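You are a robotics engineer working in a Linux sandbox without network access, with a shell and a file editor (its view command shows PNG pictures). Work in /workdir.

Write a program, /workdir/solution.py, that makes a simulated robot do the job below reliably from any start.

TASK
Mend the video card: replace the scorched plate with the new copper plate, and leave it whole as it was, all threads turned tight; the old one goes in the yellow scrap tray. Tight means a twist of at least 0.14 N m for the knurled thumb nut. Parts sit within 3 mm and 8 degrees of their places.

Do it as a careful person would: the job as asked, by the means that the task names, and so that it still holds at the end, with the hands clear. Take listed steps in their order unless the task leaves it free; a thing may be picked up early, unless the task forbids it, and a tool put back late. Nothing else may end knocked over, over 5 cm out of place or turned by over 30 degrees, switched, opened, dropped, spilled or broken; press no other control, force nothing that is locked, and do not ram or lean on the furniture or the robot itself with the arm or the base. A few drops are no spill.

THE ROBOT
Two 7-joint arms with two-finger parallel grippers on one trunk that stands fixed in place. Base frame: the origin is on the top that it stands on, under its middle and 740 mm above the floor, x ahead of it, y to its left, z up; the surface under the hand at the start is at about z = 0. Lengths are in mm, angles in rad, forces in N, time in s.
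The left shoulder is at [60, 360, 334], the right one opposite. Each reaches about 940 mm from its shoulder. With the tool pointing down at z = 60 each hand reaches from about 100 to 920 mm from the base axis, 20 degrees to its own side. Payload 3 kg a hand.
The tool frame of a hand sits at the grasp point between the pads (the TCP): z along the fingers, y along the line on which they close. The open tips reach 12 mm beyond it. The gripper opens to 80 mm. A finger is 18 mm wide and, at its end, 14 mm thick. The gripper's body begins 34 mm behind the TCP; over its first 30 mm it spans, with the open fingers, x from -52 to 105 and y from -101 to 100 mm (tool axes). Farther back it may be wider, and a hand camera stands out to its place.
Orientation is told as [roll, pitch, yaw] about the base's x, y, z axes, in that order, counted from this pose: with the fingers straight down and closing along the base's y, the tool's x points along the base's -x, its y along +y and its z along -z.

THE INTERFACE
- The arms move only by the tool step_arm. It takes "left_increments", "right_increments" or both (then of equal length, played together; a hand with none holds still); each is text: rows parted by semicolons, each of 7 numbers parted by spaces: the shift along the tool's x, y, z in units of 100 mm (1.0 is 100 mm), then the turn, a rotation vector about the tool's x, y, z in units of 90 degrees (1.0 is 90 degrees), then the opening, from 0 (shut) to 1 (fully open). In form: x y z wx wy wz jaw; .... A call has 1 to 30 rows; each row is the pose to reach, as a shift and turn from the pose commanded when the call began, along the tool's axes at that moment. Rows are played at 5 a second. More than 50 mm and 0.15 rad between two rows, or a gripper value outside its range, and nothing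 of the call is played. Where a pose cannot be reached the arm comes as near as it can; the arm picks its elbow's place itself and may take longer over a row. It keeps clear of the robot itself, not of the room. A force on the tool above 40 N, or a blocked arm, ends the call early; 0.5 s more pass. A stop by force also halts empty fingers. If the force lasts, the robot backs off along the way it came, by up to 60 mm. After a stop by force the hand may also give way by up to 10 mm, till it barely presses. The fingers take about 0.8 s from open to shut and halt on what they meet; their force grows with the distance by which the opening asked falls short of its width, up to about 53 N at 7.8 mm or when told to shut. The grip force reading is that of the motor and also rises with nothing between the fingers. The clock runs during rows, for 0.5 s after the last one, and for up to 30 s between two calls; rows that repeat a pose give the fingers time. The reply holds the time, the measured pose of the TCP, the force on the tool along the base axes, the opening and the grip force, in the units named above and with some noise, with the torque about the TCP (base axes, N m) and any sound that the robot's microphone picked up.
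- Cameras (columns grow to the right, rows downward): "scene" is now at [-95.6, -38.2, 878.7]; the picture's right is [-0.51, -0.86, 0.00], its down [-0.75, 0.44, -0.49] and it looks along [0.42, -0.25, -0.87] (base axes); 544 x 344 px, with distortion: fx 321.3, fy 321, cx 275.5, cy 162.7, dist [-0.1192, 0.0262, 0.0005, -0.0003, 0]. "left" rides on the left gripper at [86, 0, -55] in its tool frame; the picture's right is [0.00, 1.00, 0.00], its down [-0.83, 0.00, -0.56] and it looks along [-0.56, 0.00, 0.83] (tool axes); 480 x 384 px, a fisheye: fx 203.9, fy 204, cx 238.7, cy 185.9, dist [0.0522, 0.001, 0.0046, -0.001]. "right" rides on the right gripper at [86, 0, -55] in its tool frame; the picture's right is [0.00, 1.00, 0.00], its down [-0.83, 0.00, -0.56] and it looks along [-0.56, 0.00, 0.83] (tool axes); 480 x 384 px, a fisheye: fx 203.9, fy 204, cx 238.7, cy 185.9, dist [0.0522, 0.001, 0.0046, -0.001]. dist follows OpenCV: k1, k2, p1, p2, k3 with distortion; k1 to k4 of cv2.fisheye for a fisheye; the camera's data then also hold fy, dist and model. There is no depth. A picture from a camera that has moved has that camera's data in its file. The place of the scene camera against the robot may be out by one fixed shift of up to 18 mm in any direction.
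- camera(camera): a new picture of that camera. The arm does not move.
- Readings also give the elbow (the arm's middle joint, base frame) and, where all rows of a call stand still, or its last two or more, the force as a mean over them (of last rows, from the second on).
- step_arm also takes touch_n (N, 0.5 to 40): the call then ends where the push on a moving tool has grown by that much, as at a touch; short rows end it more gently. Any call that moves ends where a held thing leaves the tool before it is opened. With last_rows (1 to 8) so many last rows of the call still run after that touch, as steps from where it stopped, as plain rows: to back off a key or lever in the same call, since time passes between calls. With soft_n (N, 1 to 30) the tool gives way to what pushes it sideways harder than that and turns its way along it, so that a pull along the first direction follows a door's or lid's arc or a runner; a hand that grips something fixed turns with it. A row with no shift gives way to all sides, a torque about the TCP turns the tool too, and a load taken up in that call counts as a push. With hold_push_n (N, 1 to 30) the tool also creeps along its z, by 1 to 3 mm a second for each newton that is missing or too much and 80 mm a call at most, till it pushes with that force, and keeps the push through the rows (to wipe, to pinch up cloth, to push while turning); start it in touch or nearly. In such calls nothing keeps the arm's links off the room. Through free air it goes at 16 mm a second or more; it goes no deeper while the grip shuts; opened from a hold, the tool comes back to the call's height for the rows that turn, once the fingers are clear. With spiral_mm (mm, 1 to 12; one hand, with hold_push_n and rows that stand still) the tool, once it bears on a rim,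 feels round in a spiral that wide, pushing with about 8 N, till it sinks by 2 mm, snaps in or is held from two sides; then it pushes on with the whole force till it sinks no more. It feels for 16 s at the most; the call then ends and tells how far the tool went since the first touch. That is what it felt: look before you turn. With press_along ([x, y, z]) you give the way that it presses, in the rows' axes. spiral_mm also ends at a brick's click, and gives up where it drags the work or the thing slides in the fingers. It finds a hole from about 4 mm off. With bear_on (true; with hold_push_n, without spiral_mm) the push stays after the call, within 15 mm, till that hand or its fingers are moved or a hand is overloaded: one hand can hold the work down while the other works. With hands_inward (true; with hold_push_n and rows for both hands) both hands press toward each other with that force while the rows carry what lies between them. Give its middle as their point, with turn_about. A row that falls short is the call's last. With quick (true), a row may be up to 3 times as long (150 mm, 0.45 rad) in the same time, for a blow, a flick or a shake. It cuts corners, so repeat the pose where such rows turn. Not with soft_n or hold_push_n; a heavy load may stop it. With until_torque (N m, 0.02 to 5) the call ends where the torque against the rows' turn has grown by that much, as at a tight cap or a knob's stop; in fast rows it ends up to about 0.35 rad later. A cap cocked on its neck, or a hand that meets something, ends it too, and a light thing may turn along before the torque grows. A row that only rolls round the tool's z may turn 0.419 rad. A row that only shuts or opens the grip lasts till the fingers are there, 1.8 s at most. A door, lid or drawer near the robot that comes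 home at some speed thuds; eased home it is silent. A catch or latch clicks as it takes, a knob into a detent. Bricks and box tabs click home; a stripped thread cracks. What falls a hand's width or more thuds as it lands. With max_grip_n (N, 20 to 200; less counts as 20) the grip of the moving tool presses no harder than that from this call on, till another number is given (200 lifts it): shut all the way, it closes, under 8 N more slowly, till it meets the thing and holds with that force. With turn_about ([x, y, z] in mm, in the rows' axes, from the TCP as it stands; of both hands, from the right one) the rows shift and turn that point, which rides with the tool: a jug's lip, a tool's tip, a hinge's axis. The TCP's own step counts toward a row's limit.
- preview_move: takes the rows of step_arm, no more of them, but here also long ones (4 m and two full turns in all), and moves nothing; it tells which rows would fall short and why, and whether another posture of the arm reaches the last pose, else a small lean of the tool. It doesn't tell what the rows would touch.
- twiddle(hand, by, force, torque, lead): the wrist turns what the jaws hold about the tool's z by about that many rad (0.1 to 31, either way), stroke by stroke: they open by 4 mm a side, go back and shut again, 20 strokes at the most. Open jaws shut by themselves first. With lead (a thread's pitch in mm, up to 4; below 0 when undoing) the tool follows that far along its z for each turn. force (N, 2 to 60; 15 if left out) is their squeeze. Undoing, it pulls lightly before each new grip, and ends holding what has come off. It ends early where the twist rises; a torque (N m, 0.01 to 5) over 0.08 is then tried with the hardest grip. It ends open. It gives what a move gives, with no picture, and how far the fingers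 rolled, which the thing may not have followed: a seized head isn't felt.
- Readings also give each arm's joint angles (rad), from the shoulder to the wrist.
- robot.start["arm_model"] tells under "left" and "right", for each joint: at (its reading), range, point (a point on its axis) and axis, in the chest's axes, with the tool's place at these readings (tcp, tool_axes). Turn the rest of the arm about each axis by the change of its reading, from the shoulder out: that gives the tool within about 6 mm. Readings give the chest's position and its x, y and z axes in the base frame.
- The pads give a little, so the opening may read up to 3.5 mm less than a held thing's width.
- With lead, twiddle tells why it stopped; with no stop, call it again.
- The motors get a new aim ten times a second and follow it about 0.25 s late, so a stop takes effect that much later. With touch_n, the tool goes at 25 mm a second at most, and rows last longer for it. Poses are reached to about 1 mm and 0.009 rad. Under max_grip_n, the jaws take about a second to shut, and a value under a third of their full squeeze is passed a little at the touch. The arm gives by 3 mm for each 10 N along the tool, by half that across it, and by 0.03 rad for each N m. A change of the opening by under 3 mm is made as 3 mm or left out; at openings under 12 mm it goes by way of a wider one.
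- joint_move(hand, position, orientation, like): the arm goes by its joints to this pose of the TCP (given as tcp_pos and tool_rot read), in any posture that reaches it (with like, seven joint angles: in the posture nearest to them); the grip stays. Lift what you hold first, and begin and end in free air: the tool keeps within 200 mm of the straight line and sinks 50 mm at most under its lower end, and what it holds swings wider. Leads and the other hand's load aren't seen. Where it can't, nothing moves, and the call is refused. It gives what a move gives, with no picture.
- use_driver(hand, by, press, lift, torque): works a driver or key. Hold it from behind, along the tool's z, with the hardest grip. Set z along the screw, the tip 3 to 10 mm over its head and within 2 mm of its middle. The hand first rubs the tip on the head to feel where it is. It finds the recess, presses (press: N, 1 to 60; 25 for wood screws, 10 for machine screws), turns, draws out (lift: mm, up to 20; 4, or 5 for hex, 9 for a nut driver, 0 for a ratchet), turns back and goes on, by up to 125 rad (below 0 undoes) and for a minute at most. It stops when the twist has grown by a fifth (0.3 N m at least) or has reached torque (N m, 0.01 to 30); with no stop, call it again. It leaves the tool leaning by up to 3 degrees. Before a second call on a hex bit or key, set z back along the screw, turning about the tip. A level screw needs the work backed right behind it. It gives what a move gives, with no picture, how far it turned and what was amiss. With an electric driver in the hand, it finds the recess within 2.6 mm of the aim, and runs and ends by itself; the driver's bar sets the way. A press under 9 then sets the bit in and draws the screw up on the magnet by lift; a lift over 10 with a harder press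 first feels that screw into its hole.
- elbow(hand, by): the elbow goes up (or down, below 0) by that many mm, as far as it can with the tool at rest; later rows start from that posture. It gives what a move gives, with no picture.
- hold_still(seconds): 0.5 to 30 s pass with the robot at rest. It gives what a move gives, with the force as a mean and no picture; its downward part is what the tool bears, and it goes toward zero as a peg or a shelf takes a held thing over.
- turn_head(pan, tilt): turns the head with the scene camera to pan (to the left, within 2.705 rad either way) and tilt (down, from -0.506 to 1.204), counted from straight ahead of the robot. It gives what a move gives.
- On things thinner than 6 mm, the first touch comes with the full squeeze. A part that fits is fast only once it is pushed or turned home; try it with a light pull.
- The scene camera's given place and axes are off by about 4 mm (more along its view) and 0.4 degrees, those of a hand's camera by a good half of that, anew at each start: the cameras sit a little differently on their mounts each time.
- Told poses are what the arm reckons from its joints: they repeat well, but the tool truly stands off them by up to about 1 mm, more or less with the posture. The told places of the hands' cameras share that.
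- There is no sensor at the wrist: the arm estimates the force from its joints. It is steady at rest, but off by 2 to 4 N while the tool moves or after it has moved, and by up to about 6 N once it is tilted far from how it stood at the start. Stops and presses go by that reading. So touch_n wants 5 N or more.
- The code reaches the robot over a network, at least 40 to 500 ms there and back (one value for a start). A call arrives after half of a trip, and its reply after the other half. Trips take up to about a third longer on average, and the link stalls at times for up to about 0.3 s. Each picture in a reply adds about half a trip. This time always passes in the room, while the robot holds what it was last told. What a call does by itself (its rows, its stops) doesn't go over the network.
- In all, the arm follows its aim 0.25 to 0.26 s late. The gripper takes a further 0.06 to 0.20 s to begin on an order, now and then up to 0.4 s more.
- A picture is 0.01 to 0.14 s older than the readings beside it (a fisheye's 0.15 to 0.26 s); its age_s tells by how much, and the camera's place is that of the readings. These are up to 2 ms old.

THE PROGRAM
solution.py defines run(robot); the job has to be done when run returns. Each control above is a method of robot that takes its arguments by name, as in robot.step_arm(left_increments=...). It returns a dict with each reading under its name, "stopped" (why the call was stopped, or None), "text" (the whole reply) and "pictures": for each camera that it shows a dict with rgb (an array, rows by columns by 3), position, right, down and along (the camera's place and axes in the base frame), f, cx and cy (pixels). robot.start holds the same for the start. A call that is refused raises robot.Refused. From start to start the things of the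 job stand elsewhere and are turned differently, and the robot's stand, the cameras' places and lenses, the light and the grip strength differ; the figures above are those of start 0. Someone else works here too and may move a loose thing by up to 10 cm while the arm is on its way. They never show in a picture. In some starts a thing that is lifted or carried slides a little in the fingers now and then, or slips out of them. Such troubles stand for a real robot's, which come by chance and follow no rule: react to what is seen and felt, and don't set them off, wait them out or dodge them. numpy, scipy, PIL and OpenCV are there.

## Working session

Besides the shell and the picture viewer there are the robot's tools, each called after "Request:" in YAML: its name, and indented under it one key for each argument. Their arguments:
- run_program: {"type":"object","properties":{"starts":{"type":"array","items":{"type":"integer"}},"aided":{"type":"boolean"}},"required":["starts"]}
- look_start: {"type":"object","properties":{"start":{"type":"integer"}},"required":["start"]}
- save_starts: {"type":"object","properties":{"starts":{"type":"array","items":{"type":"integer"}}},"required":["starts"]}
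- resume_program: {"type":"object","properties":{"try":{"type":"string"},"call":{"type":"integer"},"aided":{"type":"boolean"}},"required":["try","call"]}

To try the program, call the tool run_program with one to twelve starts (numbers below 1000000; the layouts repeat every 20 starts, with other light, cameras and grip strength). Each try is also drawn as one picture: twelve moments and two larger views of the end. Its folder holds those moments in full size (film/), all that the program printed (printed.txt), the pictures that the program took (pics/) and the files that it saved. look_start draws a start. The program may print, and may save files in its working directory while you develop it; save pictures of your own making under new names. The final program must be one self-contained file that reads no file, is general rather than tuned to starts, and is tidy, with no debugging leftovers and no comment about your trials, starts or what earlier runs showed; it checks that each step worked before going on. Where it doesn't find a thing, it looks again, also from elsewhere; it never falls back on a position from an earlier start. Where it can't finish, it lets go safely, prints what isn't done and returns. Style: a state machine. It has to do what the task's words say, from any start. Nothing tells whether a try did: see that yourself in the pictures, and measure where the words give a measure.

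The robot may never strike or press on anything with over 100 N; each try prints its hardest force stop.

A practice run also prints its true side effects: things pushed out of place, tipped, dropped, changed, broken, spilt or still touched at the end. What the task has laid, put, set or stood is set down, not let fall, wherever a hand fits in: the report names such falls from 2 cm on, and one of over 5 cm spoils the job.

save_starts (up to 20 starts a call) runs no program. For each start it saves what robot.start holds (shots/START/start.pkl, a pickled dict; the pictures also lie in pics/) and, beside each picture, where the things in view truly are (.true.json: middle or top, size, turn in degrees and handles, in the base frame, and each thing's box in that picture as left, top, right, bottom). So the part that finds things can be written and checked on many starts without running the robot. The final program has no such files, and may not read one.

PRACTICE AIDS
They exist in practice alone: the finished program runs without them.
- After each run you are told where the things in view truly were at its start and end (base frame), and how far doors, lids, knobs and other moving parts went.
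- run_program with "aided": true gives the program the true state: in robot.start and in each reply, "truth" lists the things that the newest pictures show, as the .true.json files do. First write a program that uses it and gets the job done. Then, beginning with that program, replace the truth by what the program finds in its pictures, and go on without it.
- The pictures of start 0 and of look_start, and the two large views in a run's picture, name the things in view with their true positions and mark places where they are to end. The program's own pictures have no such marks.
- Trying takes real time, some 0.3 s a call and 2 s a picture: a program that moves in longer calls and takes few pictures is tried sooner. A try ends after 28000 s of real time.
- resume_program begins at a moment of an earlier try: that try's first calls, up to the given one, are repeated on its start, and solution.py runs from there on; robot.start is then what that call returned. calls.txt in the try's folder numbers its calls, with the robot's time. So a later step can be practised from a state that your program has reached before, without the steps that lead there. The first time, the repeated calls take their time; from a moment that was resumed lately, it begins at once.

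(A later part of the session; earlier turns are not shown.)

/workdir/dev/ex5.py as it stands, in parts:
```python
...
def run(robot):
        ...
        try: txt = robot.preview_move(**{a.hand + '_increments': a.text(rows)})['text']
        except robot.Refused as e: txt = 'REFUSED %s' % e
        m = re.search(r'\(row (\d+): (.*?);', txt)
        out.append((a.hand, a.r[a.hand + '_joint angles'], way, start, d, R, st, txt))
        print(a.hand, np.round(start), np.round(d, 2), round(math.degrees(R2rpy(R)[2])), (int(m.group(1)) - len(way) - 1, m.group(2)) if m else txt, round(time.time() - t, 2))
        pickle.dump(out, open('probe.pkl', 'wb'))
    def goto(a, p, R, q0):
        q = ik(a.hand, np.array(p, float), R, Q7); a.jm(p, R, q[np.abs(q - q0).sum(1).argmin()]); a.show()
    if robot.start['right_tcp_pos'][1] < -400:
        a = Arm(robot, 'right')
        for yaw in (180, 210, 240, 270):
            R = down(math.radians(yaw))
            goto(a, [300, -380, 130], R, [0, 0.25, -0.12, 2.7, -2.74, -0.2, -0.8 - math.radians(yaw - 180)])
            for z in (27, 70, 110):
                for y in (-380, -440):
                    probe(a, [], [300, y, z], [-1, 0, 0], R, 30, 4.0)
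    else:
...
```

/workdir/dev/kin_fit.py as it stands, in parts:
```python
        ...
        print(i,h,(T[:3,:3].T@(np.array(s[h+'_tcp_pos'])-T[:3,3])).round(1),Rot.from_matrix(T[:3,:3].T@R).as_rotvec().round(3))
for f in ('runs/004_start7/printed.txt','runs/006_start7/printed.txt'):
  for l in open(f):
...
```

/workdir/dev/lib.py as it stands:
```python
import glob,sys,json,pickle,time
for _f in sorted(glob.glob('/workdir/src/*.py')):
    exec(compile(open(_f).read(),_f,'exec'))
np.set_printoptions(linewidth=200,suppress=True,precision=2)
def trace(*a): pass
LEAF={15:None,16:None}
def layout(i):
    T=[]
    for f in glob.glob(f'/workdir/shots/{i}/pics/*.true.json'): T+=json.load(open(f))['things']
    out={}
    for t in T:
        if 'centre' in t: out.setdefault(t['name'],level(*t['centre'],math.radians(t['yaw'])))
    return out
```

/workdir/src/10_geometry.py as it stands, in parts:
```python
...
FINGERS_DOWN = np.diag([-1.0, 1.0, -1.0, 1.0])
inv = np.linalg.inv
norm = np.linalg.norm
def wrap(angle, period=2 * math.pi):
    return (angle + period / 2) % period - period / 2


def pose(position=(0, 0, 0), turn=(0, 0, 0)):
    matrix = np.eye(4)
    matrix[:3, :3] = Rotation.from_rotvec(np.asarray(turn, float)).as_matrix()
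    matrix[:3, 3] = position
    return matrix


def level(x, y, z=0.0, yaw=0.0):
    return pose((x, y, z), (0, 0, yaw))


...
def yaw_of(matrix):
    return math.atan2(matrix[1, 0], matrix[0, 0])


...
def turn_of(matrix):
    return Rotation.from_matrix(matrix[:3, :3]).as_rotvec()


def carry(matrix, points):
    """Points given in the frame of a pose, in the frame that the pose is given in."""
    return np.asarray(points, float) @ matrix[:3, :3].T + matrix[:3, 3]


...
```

```bash
cd /workdir; cut -c1-118 runs/012_start32/printed.txt
```

```text
camera side [195.   135.91 113.96]
== 20 0.3
at t184 p [194.1  50.5  36.7] e [-0.9  0.5  0.7] [4. 2. 0.] F [-0.9 -1.3  1.4] Mz 0.13 w 79.7 
lift t190 p [194.4  50.   98.4] e [-0.6  0.   0.4] [2. 2. 0.] F [-0.3 -1.6 -3.5] Mz -0.16 w 57.6 
     T sink [195.0, 70.0, 92.0] y-90.0 t0; shroud [195.0, 70.0, 99.0] y-90.0 t0
     T sink [195.0, 70.0, 92.0] y-90.0 t0; shroud [195.0, 70.0, 100.0] y-90.0 t0
 down t204 p [194.1  50.5  36.6] e [0. 0. 0.] [-0.  0.  0.] F [-1.3 -1.  -1.4] Mz -0.08 w 57.6 d): the force on the to
     T sink [194.0, 70.0, 30.0] y-90.0 t0; shroud [194.0, 70.0, 38.0] y-90.0 t0
== -20 0.3
at t210 p [195.3  89.9  36. ] e [ 0.3 -0.1  0. ] [2. 2. 0.] F [ 0.1 -1.   0.2] Mz -0.03 w 79.7 
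lift t216 p [195.3  89.9  97.9] e [ 0.3 -0.1 -0.1] [3. 2. 0.] F [-0.7 -1.9 -2.8] Mz -0.14 w 57.6 
     T sink [195.0, 70.0, 92.0] y-90.0 t0; shroud [195.0, 70.0, 99.0] y-90.0 t0
     T sink [196.0, 70.0, 92.0] y-90.0 t0; shroud [196.0, 70.0, 99.0] y-90.0 t0
 down t230 p [195.   90.4  35.9] e [0. 0. 0.] [ 0.  0. -0.] F [-0.2 -1.7 -0.7] Mz -0.06 w 57.6 d): the force on the to
     T sink [195.0, 71.0, 30.0] y-90.0 t0; shroud [195.0, 71.0, 38.0] y-90.0 t0
== 35 0
at t237 p [195.7  35.   35.6] e [ 0.7 -0.  -0.4] [-3.  2.  2.] F [-0.7 -0.1  0.5] Mz 0.25 w 79.7 
lift t243 p [195.8  35.1  97.5] e [ 0.8  0.1 -0.5] [-3. -0.  2.] F [-0.5  0.  -2.5] Mz -0.08 w 57.6 
     T sink [196.0, 71.0, 92.0] y-90.0 t0; shroud [196.0, 71.0, 100.0] y-90.0 t0
     T sink [196.0, 71.0, 92.0] y-90.0 t0; shroud [196.0, 71.0, 99.0] y-90.0 t0
 down t257 p [195.5  35.1  35.4] e [0. 0. 0.] [ 0.  0. -0.] F [-0.7 -1.  -1.7] Mz 0.03 w 57.6 d): the force on the too
     T sink [196.0, 71.0, 30.0] y-90.0 t0; shroud [196.0, 71.0, 38.0] y-90.0 t0
== -50 0
at t264 p [195.4 120.3  36.3] e [0.4 0.3 0.3] [-2. -0.  2.] F [-0.3 -0.4  1.6] Mz 0.12 w 79.7 
lift t270 p [195.3 120.2  98.2] e [0.3 0.2 0.2] [-2.  2.  2.] F [-1.2 -1.3 -3. ] Mz -0.14 w 57.6 
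     T sink [195.0, 71.0, 92.0] y-90.0 t0; shroud [195.0, 71.0, 99.0] y-90.0 t0
     T sink [196.0, 71.0, 91.0] y-90.0 t0; shroud [196.0, 71.0, 99.0] y-90.0 t0
 down t283 p [195.2 120.1  36.5] e [0. 0. 0.] [ 0. -0. -0.] F [-0.7 -1.4 -1.7] Mz 0.13 w 57.6 d): the force on the too
     T sink [195.0, 71.0, 30.0] y-90.0 t0; shroud [195.0, 71.0, 38.0] y-90.0 t0
parked t298 p [354.9  68.9  15.7] e [0. 0. 0.] [-0. -0. -0.] F [ 0.6 -0.4 -1.9] Mz -0.02 w 57.6 ): the force on the to
     T sink [355.0, 70.0, 10.0] y-90.0 t0; shroud [355.0, 70.0, 18.0] y-90.0 t0
CALL MARK 304.1
probe 0.00 t309 p [194.8  71.   24.1] e [0. 0. 0.] [ 0. -0.  0.] F [-0.4  0.2  0.8] Mz -0.01 w 49.6 d): the force on t
grip t313 p [194.9  69.5  24.9] e [-0.1 -0.5 -0.2] [ 3.  3. -1.] F [-1.4 -0.2  0.3] Mz -0.23 w 40.3 
 over 0 0 t316 p [194.9  69.5  24.9] e [0. 0. 0.] [0. 0. 0.] F [-2.2  1.  -0.4] Mz -0.35 w 40.3 ): the force on the to
 down t318 p [194.9  69.5  24.9] e [0. 0. 0.] [-0. -0. -0.] F [-1.3  0.3 -0.4] Mz -0.24 w 40.3 ): the force on the too
     T plate [195.0, 70.0, 17.0] y-90.0 t0
 over 0.8 0 t320 p [194.9  69.5  24.9] e [0. 0. 0.] [ 0. -0. -0.] F [-0.5 -1.1 -0.3] Mz 0.03 w 40.3 ): the force on th
 down t322 p [194.9  69.5  24.9] e [0. 0. 0.] [ 0.  0. -0.] F [-2.1  0.9 -0.3] Mz -0.44 w 40.3 ): the force on the too
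     T plate [195.0, 70.0, 17.0] y-90.0 t0
 over 0 1.0 t325 p [194.8  69.5  24.9] e [0. 0. 0.] [ 0. -0. -0.] F [ -0.2   1.7 -22. ] Mz 0.44 w 40.6 
 down t326 p [194.9  69.5  24.9] e [0. 0. 0.] [-0. -0. -0.] F [-3.4 -3.2 -0.1] Mz -0.63 w 40.6 ): the force on the too
     T plate [195.0, 70.0, 17.0] y-90.0 t0
 over 1.6 0 t330 p [194.9  69.5  25. ] e [0. 0. 0.] [-0. -0. -0.] F [ -8.3   2.4 -22.1] Mz -0.38 w 40.3 
 down t331 p [194.9  69.5  25.1] e [0. 0. 0.] [-0. -0. -0.] F [-4.  -2.9 -0.4] Mz -0.65 w 40.6 ): the force on the too
     T plate [195.0, 70.0, 17.0] y-90.0 t0
 over 0 -2 t334 p [194.9  69.5  25.1] e [0. 0. 0.] [-0. -0. -0.] F [ 0.9 -5.7  0. ] Mz 0.52 w 40.6 ): the force on the
 down t336 p [194.9  69.5  25.1] e [0. 0. 0.] [-0. -0.  0.] F [ 1.2 -4.7  1. ] Mz 0.54 w 40.6 ): the force on the tool
     T plate [195.0, 70.0, 17.0] y-90.0 t0
probe 0.54 t344 p [195.3  69.9  26.9] e [0. 0. 0.] [-0. -0. -0.] F [ 0.3 -3.6  2.2] Mz 0.03 w 49.3 d): the force on th
grip t347 p [195.  70.  28.] e [0.  0.  0.1] [6. 3. 1.] F [-0.5 -3.2  1.4] Mz 0.80 w 40.3 
 over 0 0 t350 p [195.   70.1  28. ] e [0. 0. 0.] [-0.  0.  0.] F [ -2.4  -6.  -21.4] Mz -0.10 w 40.3 
 down t352 p [194.9  70.1  28.1] e [-0.1  0.1  3.2] [-1. -2. -1.] F [ -2.5  -7.6 -12.8] Mz -0.22 w 40.3 
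     T plate [195.0, 70.0, 17.0] y-90.0 t0
 over 0 1.0 t354 p [194.9  69.9  28.5] e [0. 0. 0.] [0. 0. 0.] F [ -5.3 -10.1 -21.5] Mz -0.81 w 40.3 
 down t356 p [194.9  69.9  28.6] e [0. 0. 0.] [-0. -0. -0.] F [ 1.9 -8.7  1.2] Mz 0.62 w 40.3 ): the force on the tool
     T plate [195.0, 70.0, 17.0] y-90.0 t0
plate on mat t370 p [274.9  39.9  12.5] e [0. 0. 0.] [-0.  0. -0.] F [-0.2  0.7 -0.3] Mz 0.15 w 39.0 ): the force on t
```

```bash
cd /workdir; python3 - <<'E'
import pickle,cv2,numpy as np
L=pickle.load(open('runs/012_start32/log.pkl','rb'))
print([(i,l[0]) for i,l in enumerate(L)])
ims=[]
for i in [2,6,10,14,17,19,26,30,31,32,33,35]:
    if i<len(L):
        a=L[i][2]['pictures']['right']['rgb'][:,:,::-1].copy(); cv2.putText(a,f'{i} {L[i][0]}',(3,14),0,0.5,(0,255,255),1); ims.append(a)
while len(ims)%4: ims.append(ims[0]*0)
cv2.imwrite('tmp/m.png',np.vstack([np.hstack(ims[i:i+4]) for i in range(0,len(ims),4)]))
E
```

```text
[(0, 'at'), (1, 'grip'), (2, 'lift'), (3, 'held'), (4, 'at'), (5, 'grip'), (6, 'lift'), (7, 'held'), (8, 'at'), (9, 'grip'), (10, 'lift'), (11, 'held'), (12, 'at'), (13, 'grip'), (14, 'lift'), (15, 'held'), (16, 'parked'), (17, 'bare'), (18, 'at plate'), (19, 'plate grip'), (20, 'plate held'), (21, 'plate held'), (22, 'plate held'), (23, 'plate held'), (24, 'plate held'), (25, 'at plate'), (26, 'plate grip'), (27, 'plate held'), (28, 'plate held'), (29, 'plate on mat'), (30, 'empty seat'), (31, 'empty seat'), (32, 'empty seat'), (33, 'empty seat'), (34, 'empty seat')]
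```

View /workdir/tmp/m.png

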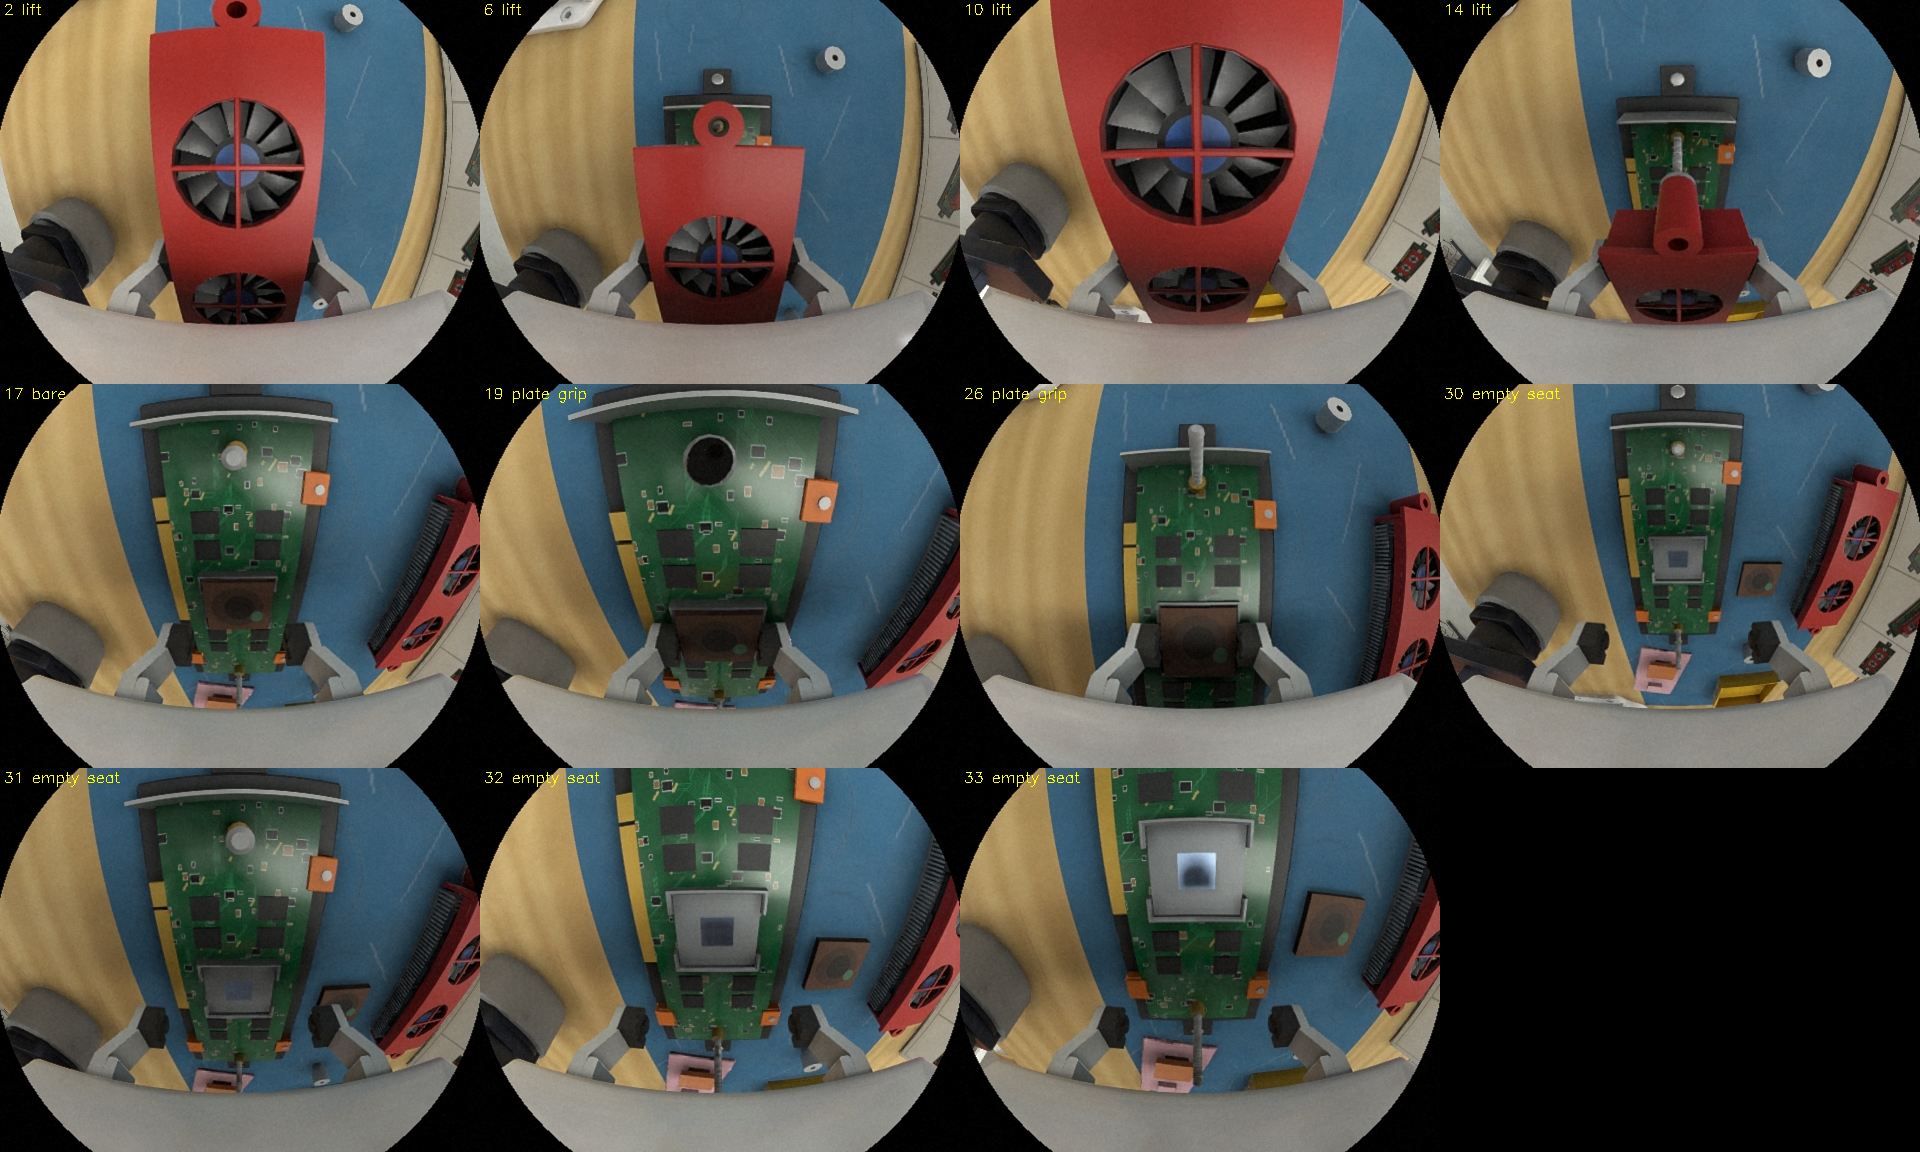

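```bash
cd /workdir; cat > src/50_vision.py <<'E'
# ----------------------------------------------------------------------------- seeing

HAND_CAMERA = np.array([86.0, 0.0, -55.0])


class View:
    """A picture with its camera's model. A hand's view also knows the tool's pose and the opening."""

    def __init__(self, picture, lens_shift=np.zeros(6), tool=None, width=80.0):
        self.told = level(*picture['position'])
        axes = np.array([picture['right'], picture['down'], picture['along']], float).T
        self.told[:3, :3] = Rotation.from_matrix(axes).as_matrix()
        self.focal = np.array([picture['f'], picture.get('fy', picture['f'])], float)
        self.centre = np.array([picture['cx'], picture['cy']], float)
        self.dist = np.array(picture['dist'], float)
        self.fisheye = picture['model'] == 'fisheye'
        self.tool, self.width = tool, width
        self.rgb = cv2.GaussianBlur(np.asarray(picture['rgb'], np.float32), (0, 0), 0.7)
        self.hue, self.saturation, self.value = cv2.split(cv2.cvtColor(self.rgb, cv2.COLOR_RGB2HSV))
        self.correct(lens_shift)

    def correct(self, lens_shift):
        self.camera = self.told @ pose(lens_shift[:3], lens_shift[3:])
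        self.eye = self.camera[:3, 3]

    def bend(self, radius):
        """The lens's factor on an angle from the axis (fisheye) or on its tangent."""
        terms = self.dist if self.fisheye else self.dist[[0, 1, 4]]
        return 1 + sum(k * radius ** (2 * i + 2) for i, k in enumerate(terms))

    def project(self, points):
        local = (np.asarray(points, float) - self.eye) @ self.camera[:3, :3]
        sideways = norm(local[..., :2], axis=-1, keepdims=True) + 1e-9
        angle = np.arctan2(sideways, local[..., 2:])
        radius = angle if self.fisheye else np.tan(np.minimum(angle, 1.0))
        return local[..., :2] / sideways * radius * self.bend(radius) * self.focal + self.centre

    def on_plane(self, pixels, z):
        flat = (np.asarray(pixels, float) - self.centre) / self.focal
        radius = bent = norm(flat, axis=-1, keepdims=True) + 1e-9
        for _ in range(10):
            radius = bent / self.bend(radius)
        angle = radius if self.fisheye else np.arctan(radius)
        ray = np.concatenate([flat / bent * np.sin(angle), np.cos(angle)], -1) @ self.camera[:3, :3].T
        return self.eye + ray * (self.eye[2] - z) / np.maximum(-ray[..., 2:], 0.02)

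    def shows(self, points):
        """Which points lie in the picture and are not hidden by the camera's own hand."""
        pixels = self.project(points)
        shown = ((pixels > 3) & (pixels < np.array(self.rgb.shape[1::-1]) - 4)).all(-1)
        if self.tool is None:
            return shown
        shown &= norm(pixels - self.centre, axis=-1) < 228
        ray = carry(inv(self.tool), points) - HAND_CAMERA
        shown &= ray[..., 2] > -0.37 * ray[..., 0]
        for x in (11, 0, -11):
            share = (x - HAND_CAMERA[0]) / np.minimum(ray[..., 0], -1e-6)
            y, z = np.abs(share * ray[..., 1]) - self.width / 2, HAND_CAMERA[2] + share * ray[..., 2]
            shown &= ~((share < 1.05) & (z < 15) & (y > -3) & (y < 26 - 0.6 * z))
        return shown

    def sample(self, image, pixels):
        grid = np.asarray(pixels, np.float32).reshape(-1, 2)
        rows = np.resize(grid, (len(grid) // 1024 + 1, 1024, 2))
        values = cv2.remap(np.asarray(image, np.float32), rows, None, cv2.INTER_LINEAR, borderMode=cv2.BORDER_REPLICATE)
        return values.ravel()[:len(grid)].reshape(np.shape(pixels)[:-1])

    def share_of(self, colour, points):
        """The share of the shown points that have a colour; 0 where few are shown."""
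        shown = self.shows(points)
        if shown.mean() < 0.25:
            return 0.0
        return float(self.sample(colour(self), self.project(points[shown])).mean())


def hue_within(view, middle, spread):
    return np.abs(wrap(view.hue - middle, 360)) < spread


def red(view):
    return hue_within(view, 358, 13) & (view.saturation > 0.42) & (view.value > 35)


def copper(view):
    return hue_within(view, 23, 10) & (view.saturation > 0.5) & (view.value > 70)


def yellow(view):
    return hue_within(view, 44, 10) & (view.saturation > 0.72) & (view.value > 45)


def blue(view):
    return hue_within(view, 205, 22) & (view.saturation > 0.25) & (view.value > 25)


def redness(view):
    return view.rgb[..., 0] - view.rgb[..., 1]


def warmth(view):
    return view.rgb[..., 0] - view.rgb[..., 2]


def yellowness(view):
    return (view.rgb[..., 0] + view.rgb[..., 1]) / 2 - 2 * view.rgb[..., 2]


def whiteness(view):
    return view.rgb.min(-1)


def rectangle(length, width, spacing):
    """Points round a rectangle, its corners left out, with their outward normals."""
    rim = []
    for normal, reach, span in (((1, 0), length, width), ((-1, 0), length, width),
                                ((0, 1), width, length), ((0, -1), width, length)):
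        for along in np.linspace(-span / 2, span / 2, round(span / spacing) + 2)[1:-1]:
            rim.append((normal[0] * reach / 2 + normal[1] * along, normal[1] * reach / 2 + normal[0] * along, *normal))
    return np.array(rim)


def circle(x, radius, count, outward=1):
    angles = (np.arange(count) + 0.5) * 2 * math.pi / count
    cos, sin = np.cos(angles), np.sin(angles)
    return np.stack([x + radius * cos, radius * sin, outward * cos, outward * sin], -1)


def wall(rim, top, foot):
    """Outline rows (x, y, normal x, normal y, top, foot) of an upright wall."""
    return np.column_stack([rim, np.tile([top, foot], (len(rim), 1))])


def outline_seen(outline, place, view):
    """An outline's points as a view sees them: a wall that faces the camera ends at its foot."""
    eye = carry(inv(place), view.eye)
    facing = ((eye[:2] - outline[:, :2]) * outline[:, 2:4]).sum(-1) > 0
    points = np.column_stack([outline[:, :2], np.where(facing, outline[:, 5], outline[:, 4])])
    normals = np.column_stack([outline[:, 2:4], np.zeros(len(outline))])
    shown = view.shows(carry(place, points))
    return points[shown], normals[shown]


def find_edges(view, image, place, points, normals, reach):
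    """Where the image falls off across an outline: pixels, their normals and the strength there."""
    pixels = view.project(carry(place, points))
    along = view.project(carry(place, points + 0.1 * np.cross(normals, (0, 0, 1)))) - pixels
    across = along[:, ::-1] * (1, -1) / (norm(along, axis=-1, keepdims=True) + 1e-9)
    outward = view.project(carry(place, points + 0.1 * normals)) - pixels
    across *= np.where((across * outward).sum(-1, keepdims=True) < 0, -1, 1)
    width = np.clip(reach * view.focal[0] / norm(carry(place, points) - view.eye, axis=-1), 2, 30)[:, None]
    steps = np.arange(-math.ceil(width.max()) - 1.5, math.ceil(width.max()) + 2, 0.5)
    line = pixels[:, None] + steps[:, None] * across[:, None]
    profile = sum(view.sample(image, line + side * across[:, None, ::-1] * (1, -1)) for side in (-1, 0, 1)) / 3
    fall, steps = profile[:, :-4] - profile[:, 4:], steps[2:-2]
    best = np.clip((fall * np.exp(-(steps / width) ** 2 / 2) * (np.abs(steps) <= width)).argmax(1), 1, len(steps) - 2)
    before, peak, after = (fall[np.arange(len(best)), best + i] for i in (-1, 0, 1))
    offset = steps[best] + 0.5 * np.clip((after - before) / np.maximum(4 * peak - 2 * before - 2 * after, 1e-3), -1, 1)
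    return pixels + offset[:, None] * across, across, peak


LYING_FLAT = (30, 30, 1e-3, 1e-5, 1e-5, 0.5)
ANY_POSE = (30, 30, 30, 0.3, 0.3, 0.5)
LENS_SPREAD = (3, 3, 3, 0.005, 0.005, 0.005)


def fit_outline(views, outline, channel, place, spread=LYING_FLAT, reach=8.0, calibrate=False):
    """Moves an outline onto the edges in views. Gives its pose and the share of it that lies on edges.

    With calibrate, the views' camera is corrected as well, and the correction is given third.
    """
    images = [channel(view) for view in views]
    spread = np.array(tuple(spread) + (LENS_SPREAD if calibrate else ()), float)
    change, start = np.zeros(len(spread)), place

    def placed(values):
        for view in views if calibrate else ():
            view.correct(values[6:])
        return start @ pose(values[:3], values[3:6])

    def misses(values):
        trial = placed(values)
        return np.concatenate([((view.project(carry(trial, points)) - pixels) * across).sum(-1)
                               for view, points, pixels, across, _ in found])

    for window in (reach, reach, reach / 2, reach / 4, 1.0, 0.7):
        place, found = placed(change), []
        for view, image in zip(views, images):
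            points, normals = outline_seen(outline, place, view)
            if len(points) >= 0.2 * len(outline):
                found.append((view, points, *find_edges(view, image, place, points, normals, window)))
        if not found:
            return (place, 0.0, change[6:]) if calibrate else (place, 0.0)
        strength = np.concatenate([item[4] for item in found])
        trust = np.clip(strength / max(12.0, 0.6 * np.median(strength)), 0, 1) ** 2
        miss = misses(change)
        slope = np.stack([misses(change + 1e-4 * unit) - miss for unit in np.eye(len(change))], -1) / 1e-4 * spread
        step = np.zeros(len(change))
        for scale in np.geomspace(max(0.6, window), 0.6, 6):
            weight = trust / (1 + ((miss + slope @ step) / scale) ** 2) ** 2 / scale ** 2
            step = -np.linalg.solve(slope.T * weight @ slope + np.eye(len(step)), slope.T * weight @ miss + change / spread)
        change = change + step * spread
    quality = float(((np.abs(misses(change)) < 1.0) & (trust > 0.2)).mean())
    return (placed(change), quality, change[6:]) if calibrate else (placed(change), quality)


E
cat > dev/vlib.py <<'E'
exec(open('/workdir/dev/lib.py').read())
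def mount():
    s=pickle.load(open('/workdir/shots/0/start.pkl','rb'))
    t=pose(s['right_tcp_pos'],Rotation.from_euler('xyz',s['right_tool_rot']).as_rotvec())@FINGERS_DOWN
    return inv(t)@View(s['pictures']['right']).told
MOUNT=mount()
def load(run,width=80):
    out=[]
    for l in pickle.load(open(f'/workdir/runs/{run}/log.pkl','rb')):
        p=l[2]['pictures'][l[1]]; v=View(p,width=width)
        if l[1]!='scene': v.tool=v.told@inv(MOUNT)
        v.tag=l[0]; v.raw=p['rgb']; tr=l[2].get('truth'); v.truth=tr if tr is None or isinstance(tr,list) else tr['things']
        out.append(v)
    return out
def draw(v,outline,place,sc=2,col=(0,255,0),im=None):
    if im is None: im=cv2.resize(v.raw[:,:,::-1],None,fx=sc,fy=sc,interpolation=cv2.INTER_CUBIC)
    pts,_=outline_seen(outline,place,v)
    for p in v.project(carry(place,pts)): cv2.circle(im,tuple(np.round(((p+0.5)*sc-0.5)*8).astype(int)),8,col,-1,cv2.LINE_AA,3)
    return im
def sheet(ims,cols,path='/workdir/tmp/m.png'):
    h=max(a.shape[0] for a in ims); w=max(a.shape[1] for a in ims)
    ims=[cv2.copyMakeBorder(a,0,h-a.shape[0],0,w-a.shape[1],0) for a in ims]
    while len(ims)%cols: ims.append(ims[0]*0)
    cv2.imwrite(path,np.vstack([np.hstack(ims[i:i+cols]) for i in range(0,len(ims),cols)]))
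def rep(m): return np.r_[m[:3,3],np.degrees(turn_of(m))].round(2)
E
cat > dev/v1.py <<'E'
exec(open('/workdir/dev/vlib.py').read())
print(MOUNT)
V=[v for v in load('004_start7') if v.tool is not None]
def SH(L=148,W=58,r=23,foot=-16,efoot=-16,th=-2,cx=33):
    rim=rectangle(L,W,4); side=rim[:,2]==0; end=~side&(np.abs(rim[:,1])>11)
    return np.vstack([wall(rim[side],0,foot),wall(rim[end],0,efoot)]+[wall(circle(x,r,24,-1),0,th) for x in (-cx,cx)])
card=level(195,70,52,-math.pi/2)
t=time.time(); p,q,c=fit_outline(V,SH(),redness,card,calibrate=True); print(rep(p),q,c*[1,1,1,1000,1000,1000],time.time()-t)
def cost(o,p):
    tot=[]
    for v in V:
        pts,n=outline_seen(o,p,v)
        if len(pts)<10: continue
        px,ac,st=find_edges(v,redness(v),p,pts,n,2); m=((v.project(carry(p,pts))-px)*ac).sum(-1); tot.append(np.minimum(m*m,1)[st>12])
    return np.concatenate(tot).mean()
par=dict(L=148,W=58,r=23,foot=-16,efoot=-16,th=-2,cx=33)
for it in range(3):
    for k in par:
        c_=[(cost(SH(**{**par,k:par[k]+d}),p),par[k]+d) for d in np.array([-4,-3,-2,-1,-.5,0,.5,1,2,3,4])/(1+it)]
        par[k]=round(min(c_)[1],2)
    p,q,c=fit_outline(V,SH(**par),redness,card,calibrate=True); print(par,rep(p),round(q,3),c*[1,1,1,1000,1000,1000],cost(SH(**par),p))
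for v in V:
    pp,qq=fit_outline([v],SH(**par),redness,level(4,-3)@card@level(0,0,0,0.05)); p6,q6=fit_outline([v],SH(**par),redness,pp,ANY_POSE,2)
    print(v.tool[:3,3].round(),round(yaw_of(v.tool@FINGERS_DOWN),1),rep(inv(p)@pp),round(qq,2),rep(inv(p)@p6),round(q6,2))
sheet([draw(V[i],SH(**par),p) for i in (1,5,9,13)],2)
E
python3 dev/v1.py
```

```text
[[  0.    -0.83  -0.56  84.7 ]
 [  1.     0.     0.    -1.  ]
 [ -0.    -0.56   0.83 -54.5 ]
 [  0.     0.     0.     1.  ]]
[195.71  71.34  52.    -0.    -0.   -90.14] 0.6121241991128635 [-1.54 -3.02 -0.53 -3.19  1.9   0.96] 0.13882732391357422
{'L': np.float64(144.0), 'W': np.float64(58.0), 'r': np.float64(22.5), 'foot': np.float64(-12.0), 'efoot': np.float64(-15.5), 'th': np.float64(-1.5), 'cx': np.float64(33.0)} [195.66  70.74  52.     0.     0.   -90.11] 0.848 [-1.67 -3.34 -0.79 -4.09  3.96 -0.12] 0.26193537628718655
{'L': np.float64(142.5), 'W': np.float64(57.75), 'r': np.float64(22.5), 'foot': np.float64(-11.5), 'efoot': np.float64(-15.75), 'th': np.float64(-1.5), 'cx': np.float64(33.25)} [195.69  70.79  52.     0.    -0.   -90.09] 0.873 [-1.61 -3.17 -0.62 -3.29  3.75  0.22] 0.2038221256711911
{'L': np.float64(141.83), 'W': np.float64(57.75), 'r': np.float64(22.33), 'foot': np.float64(-11.17), 'efoot': np.float64(-16.42), 'th': np.float64(-1.33), 'cx': np.float64(33.08)} [195.72  70.77  52.     0.    -0.   -90.07] 0.886 [-1.73 -3.08 -0.33 -3.1   4.29  0.05] 0.159099210024462
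[250.  71. 250.] -0.0 [-0.13  0.14  0.   -0.   -0.    0.32] 0.87 [-0.18  0.38  0.96 -2.46 -0.88  0.21] 0.86
[199.  71. 130.] -0.0 [ 0.02  0.09 -0.   -0.   -0.   -0.03] 0.88 [ 0.04  0.38 -0.6   0.37  0.2   0.07] 0.88
[215.  71.  99.] -0.0 [-0.08 -0.04 -0.   -0.   -0.    0.08] 0.87 [-0.07  0.11 -0.28 -0.09  0.    0.09] 0.87
[215. 131. 100.] -0.0 [ 0.18  0.07  0.   -0.   -0.   -0.04] 0.87 [ 0.35  0.17 -0.37  0.98 -0.18 -0.13] 0.86
[215.  11. 100.] -0.0 [-0.2   0.   -0.   -0.    0.    0.03] 0.87 [-0.32  0.19 -0.4   0.17  0.28  0.19] 0.85
[260.  71. 100.] -0.0 [ 0.03 -0.05  0.   -0.   -0.    0.07] 0.88 [ 0.07 -0.12  0.32  0.02  0.17  0.1 ] 0.88
[195.  70. 110.] 0.8 [ 0.01 -0.04 -0.   -0.   -0.   -0.05] 0.89 [-0.28  0.18 -0.63  0.45  0.18  0.01] 0.88
[195.  69. 110.] 1.6 [ 0.18 -0.23  0.   -0.   -0.    0.21] 0.82 [ 0.53 -0.08  0.65 -0.61 -0.22  0.06] 0.87
[195.  10. 110.] 1.6 [ 0.13  0.25  0.   -0.   -0.    0.15] 0.82 [ 2.77  0.17  2.24 -1.27 -1.02 -0.29] 0.82
[195. 129. 109.] 1.6 [-0.11 -0.1   0.   -0.   -0.   -0.03] 0.93 [ 0.13 -0.02  0.52 -0.45  0.22  0.01] 0.91
[196.  69. 110.] 2.4 [ 0.03  0.31 -0.   -0.   -0.   -0.01] 0.89 [-0.11  0.07 -0.48  0.62 -0.05 -0.06] 0.88
[196.  70. 110.] 3.1 [ 0.07  0.11 -0.   -0.   -0.   -0.03] 0.88 [ 0.06 -0.27 -0.55  0.2  -0.21  0.09] 0.87
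[216.  69. 110.] 3.1 [-0.02 -0.3  -0.   -0.   -0.   -0.  ] 0.92 [-0.07 -0.51 -0.26  0.31 -0.35  0.24] 0.92
[262.  69. 120.] 3.1 [-0.25 -0.28 -0.   -0.   -0.   -0.13] 0.94 [-0.29 -0.4  -0.18  0.64 -0.26  0.13] 0.94
[262.  69. 250.] 3.1 [-0.1  -0.11 -0.   -0.   -0.   -0.18] 0.88 [-0.37 -2.03 -3.04 -0.08 -1.53  0.84] 0.87
```

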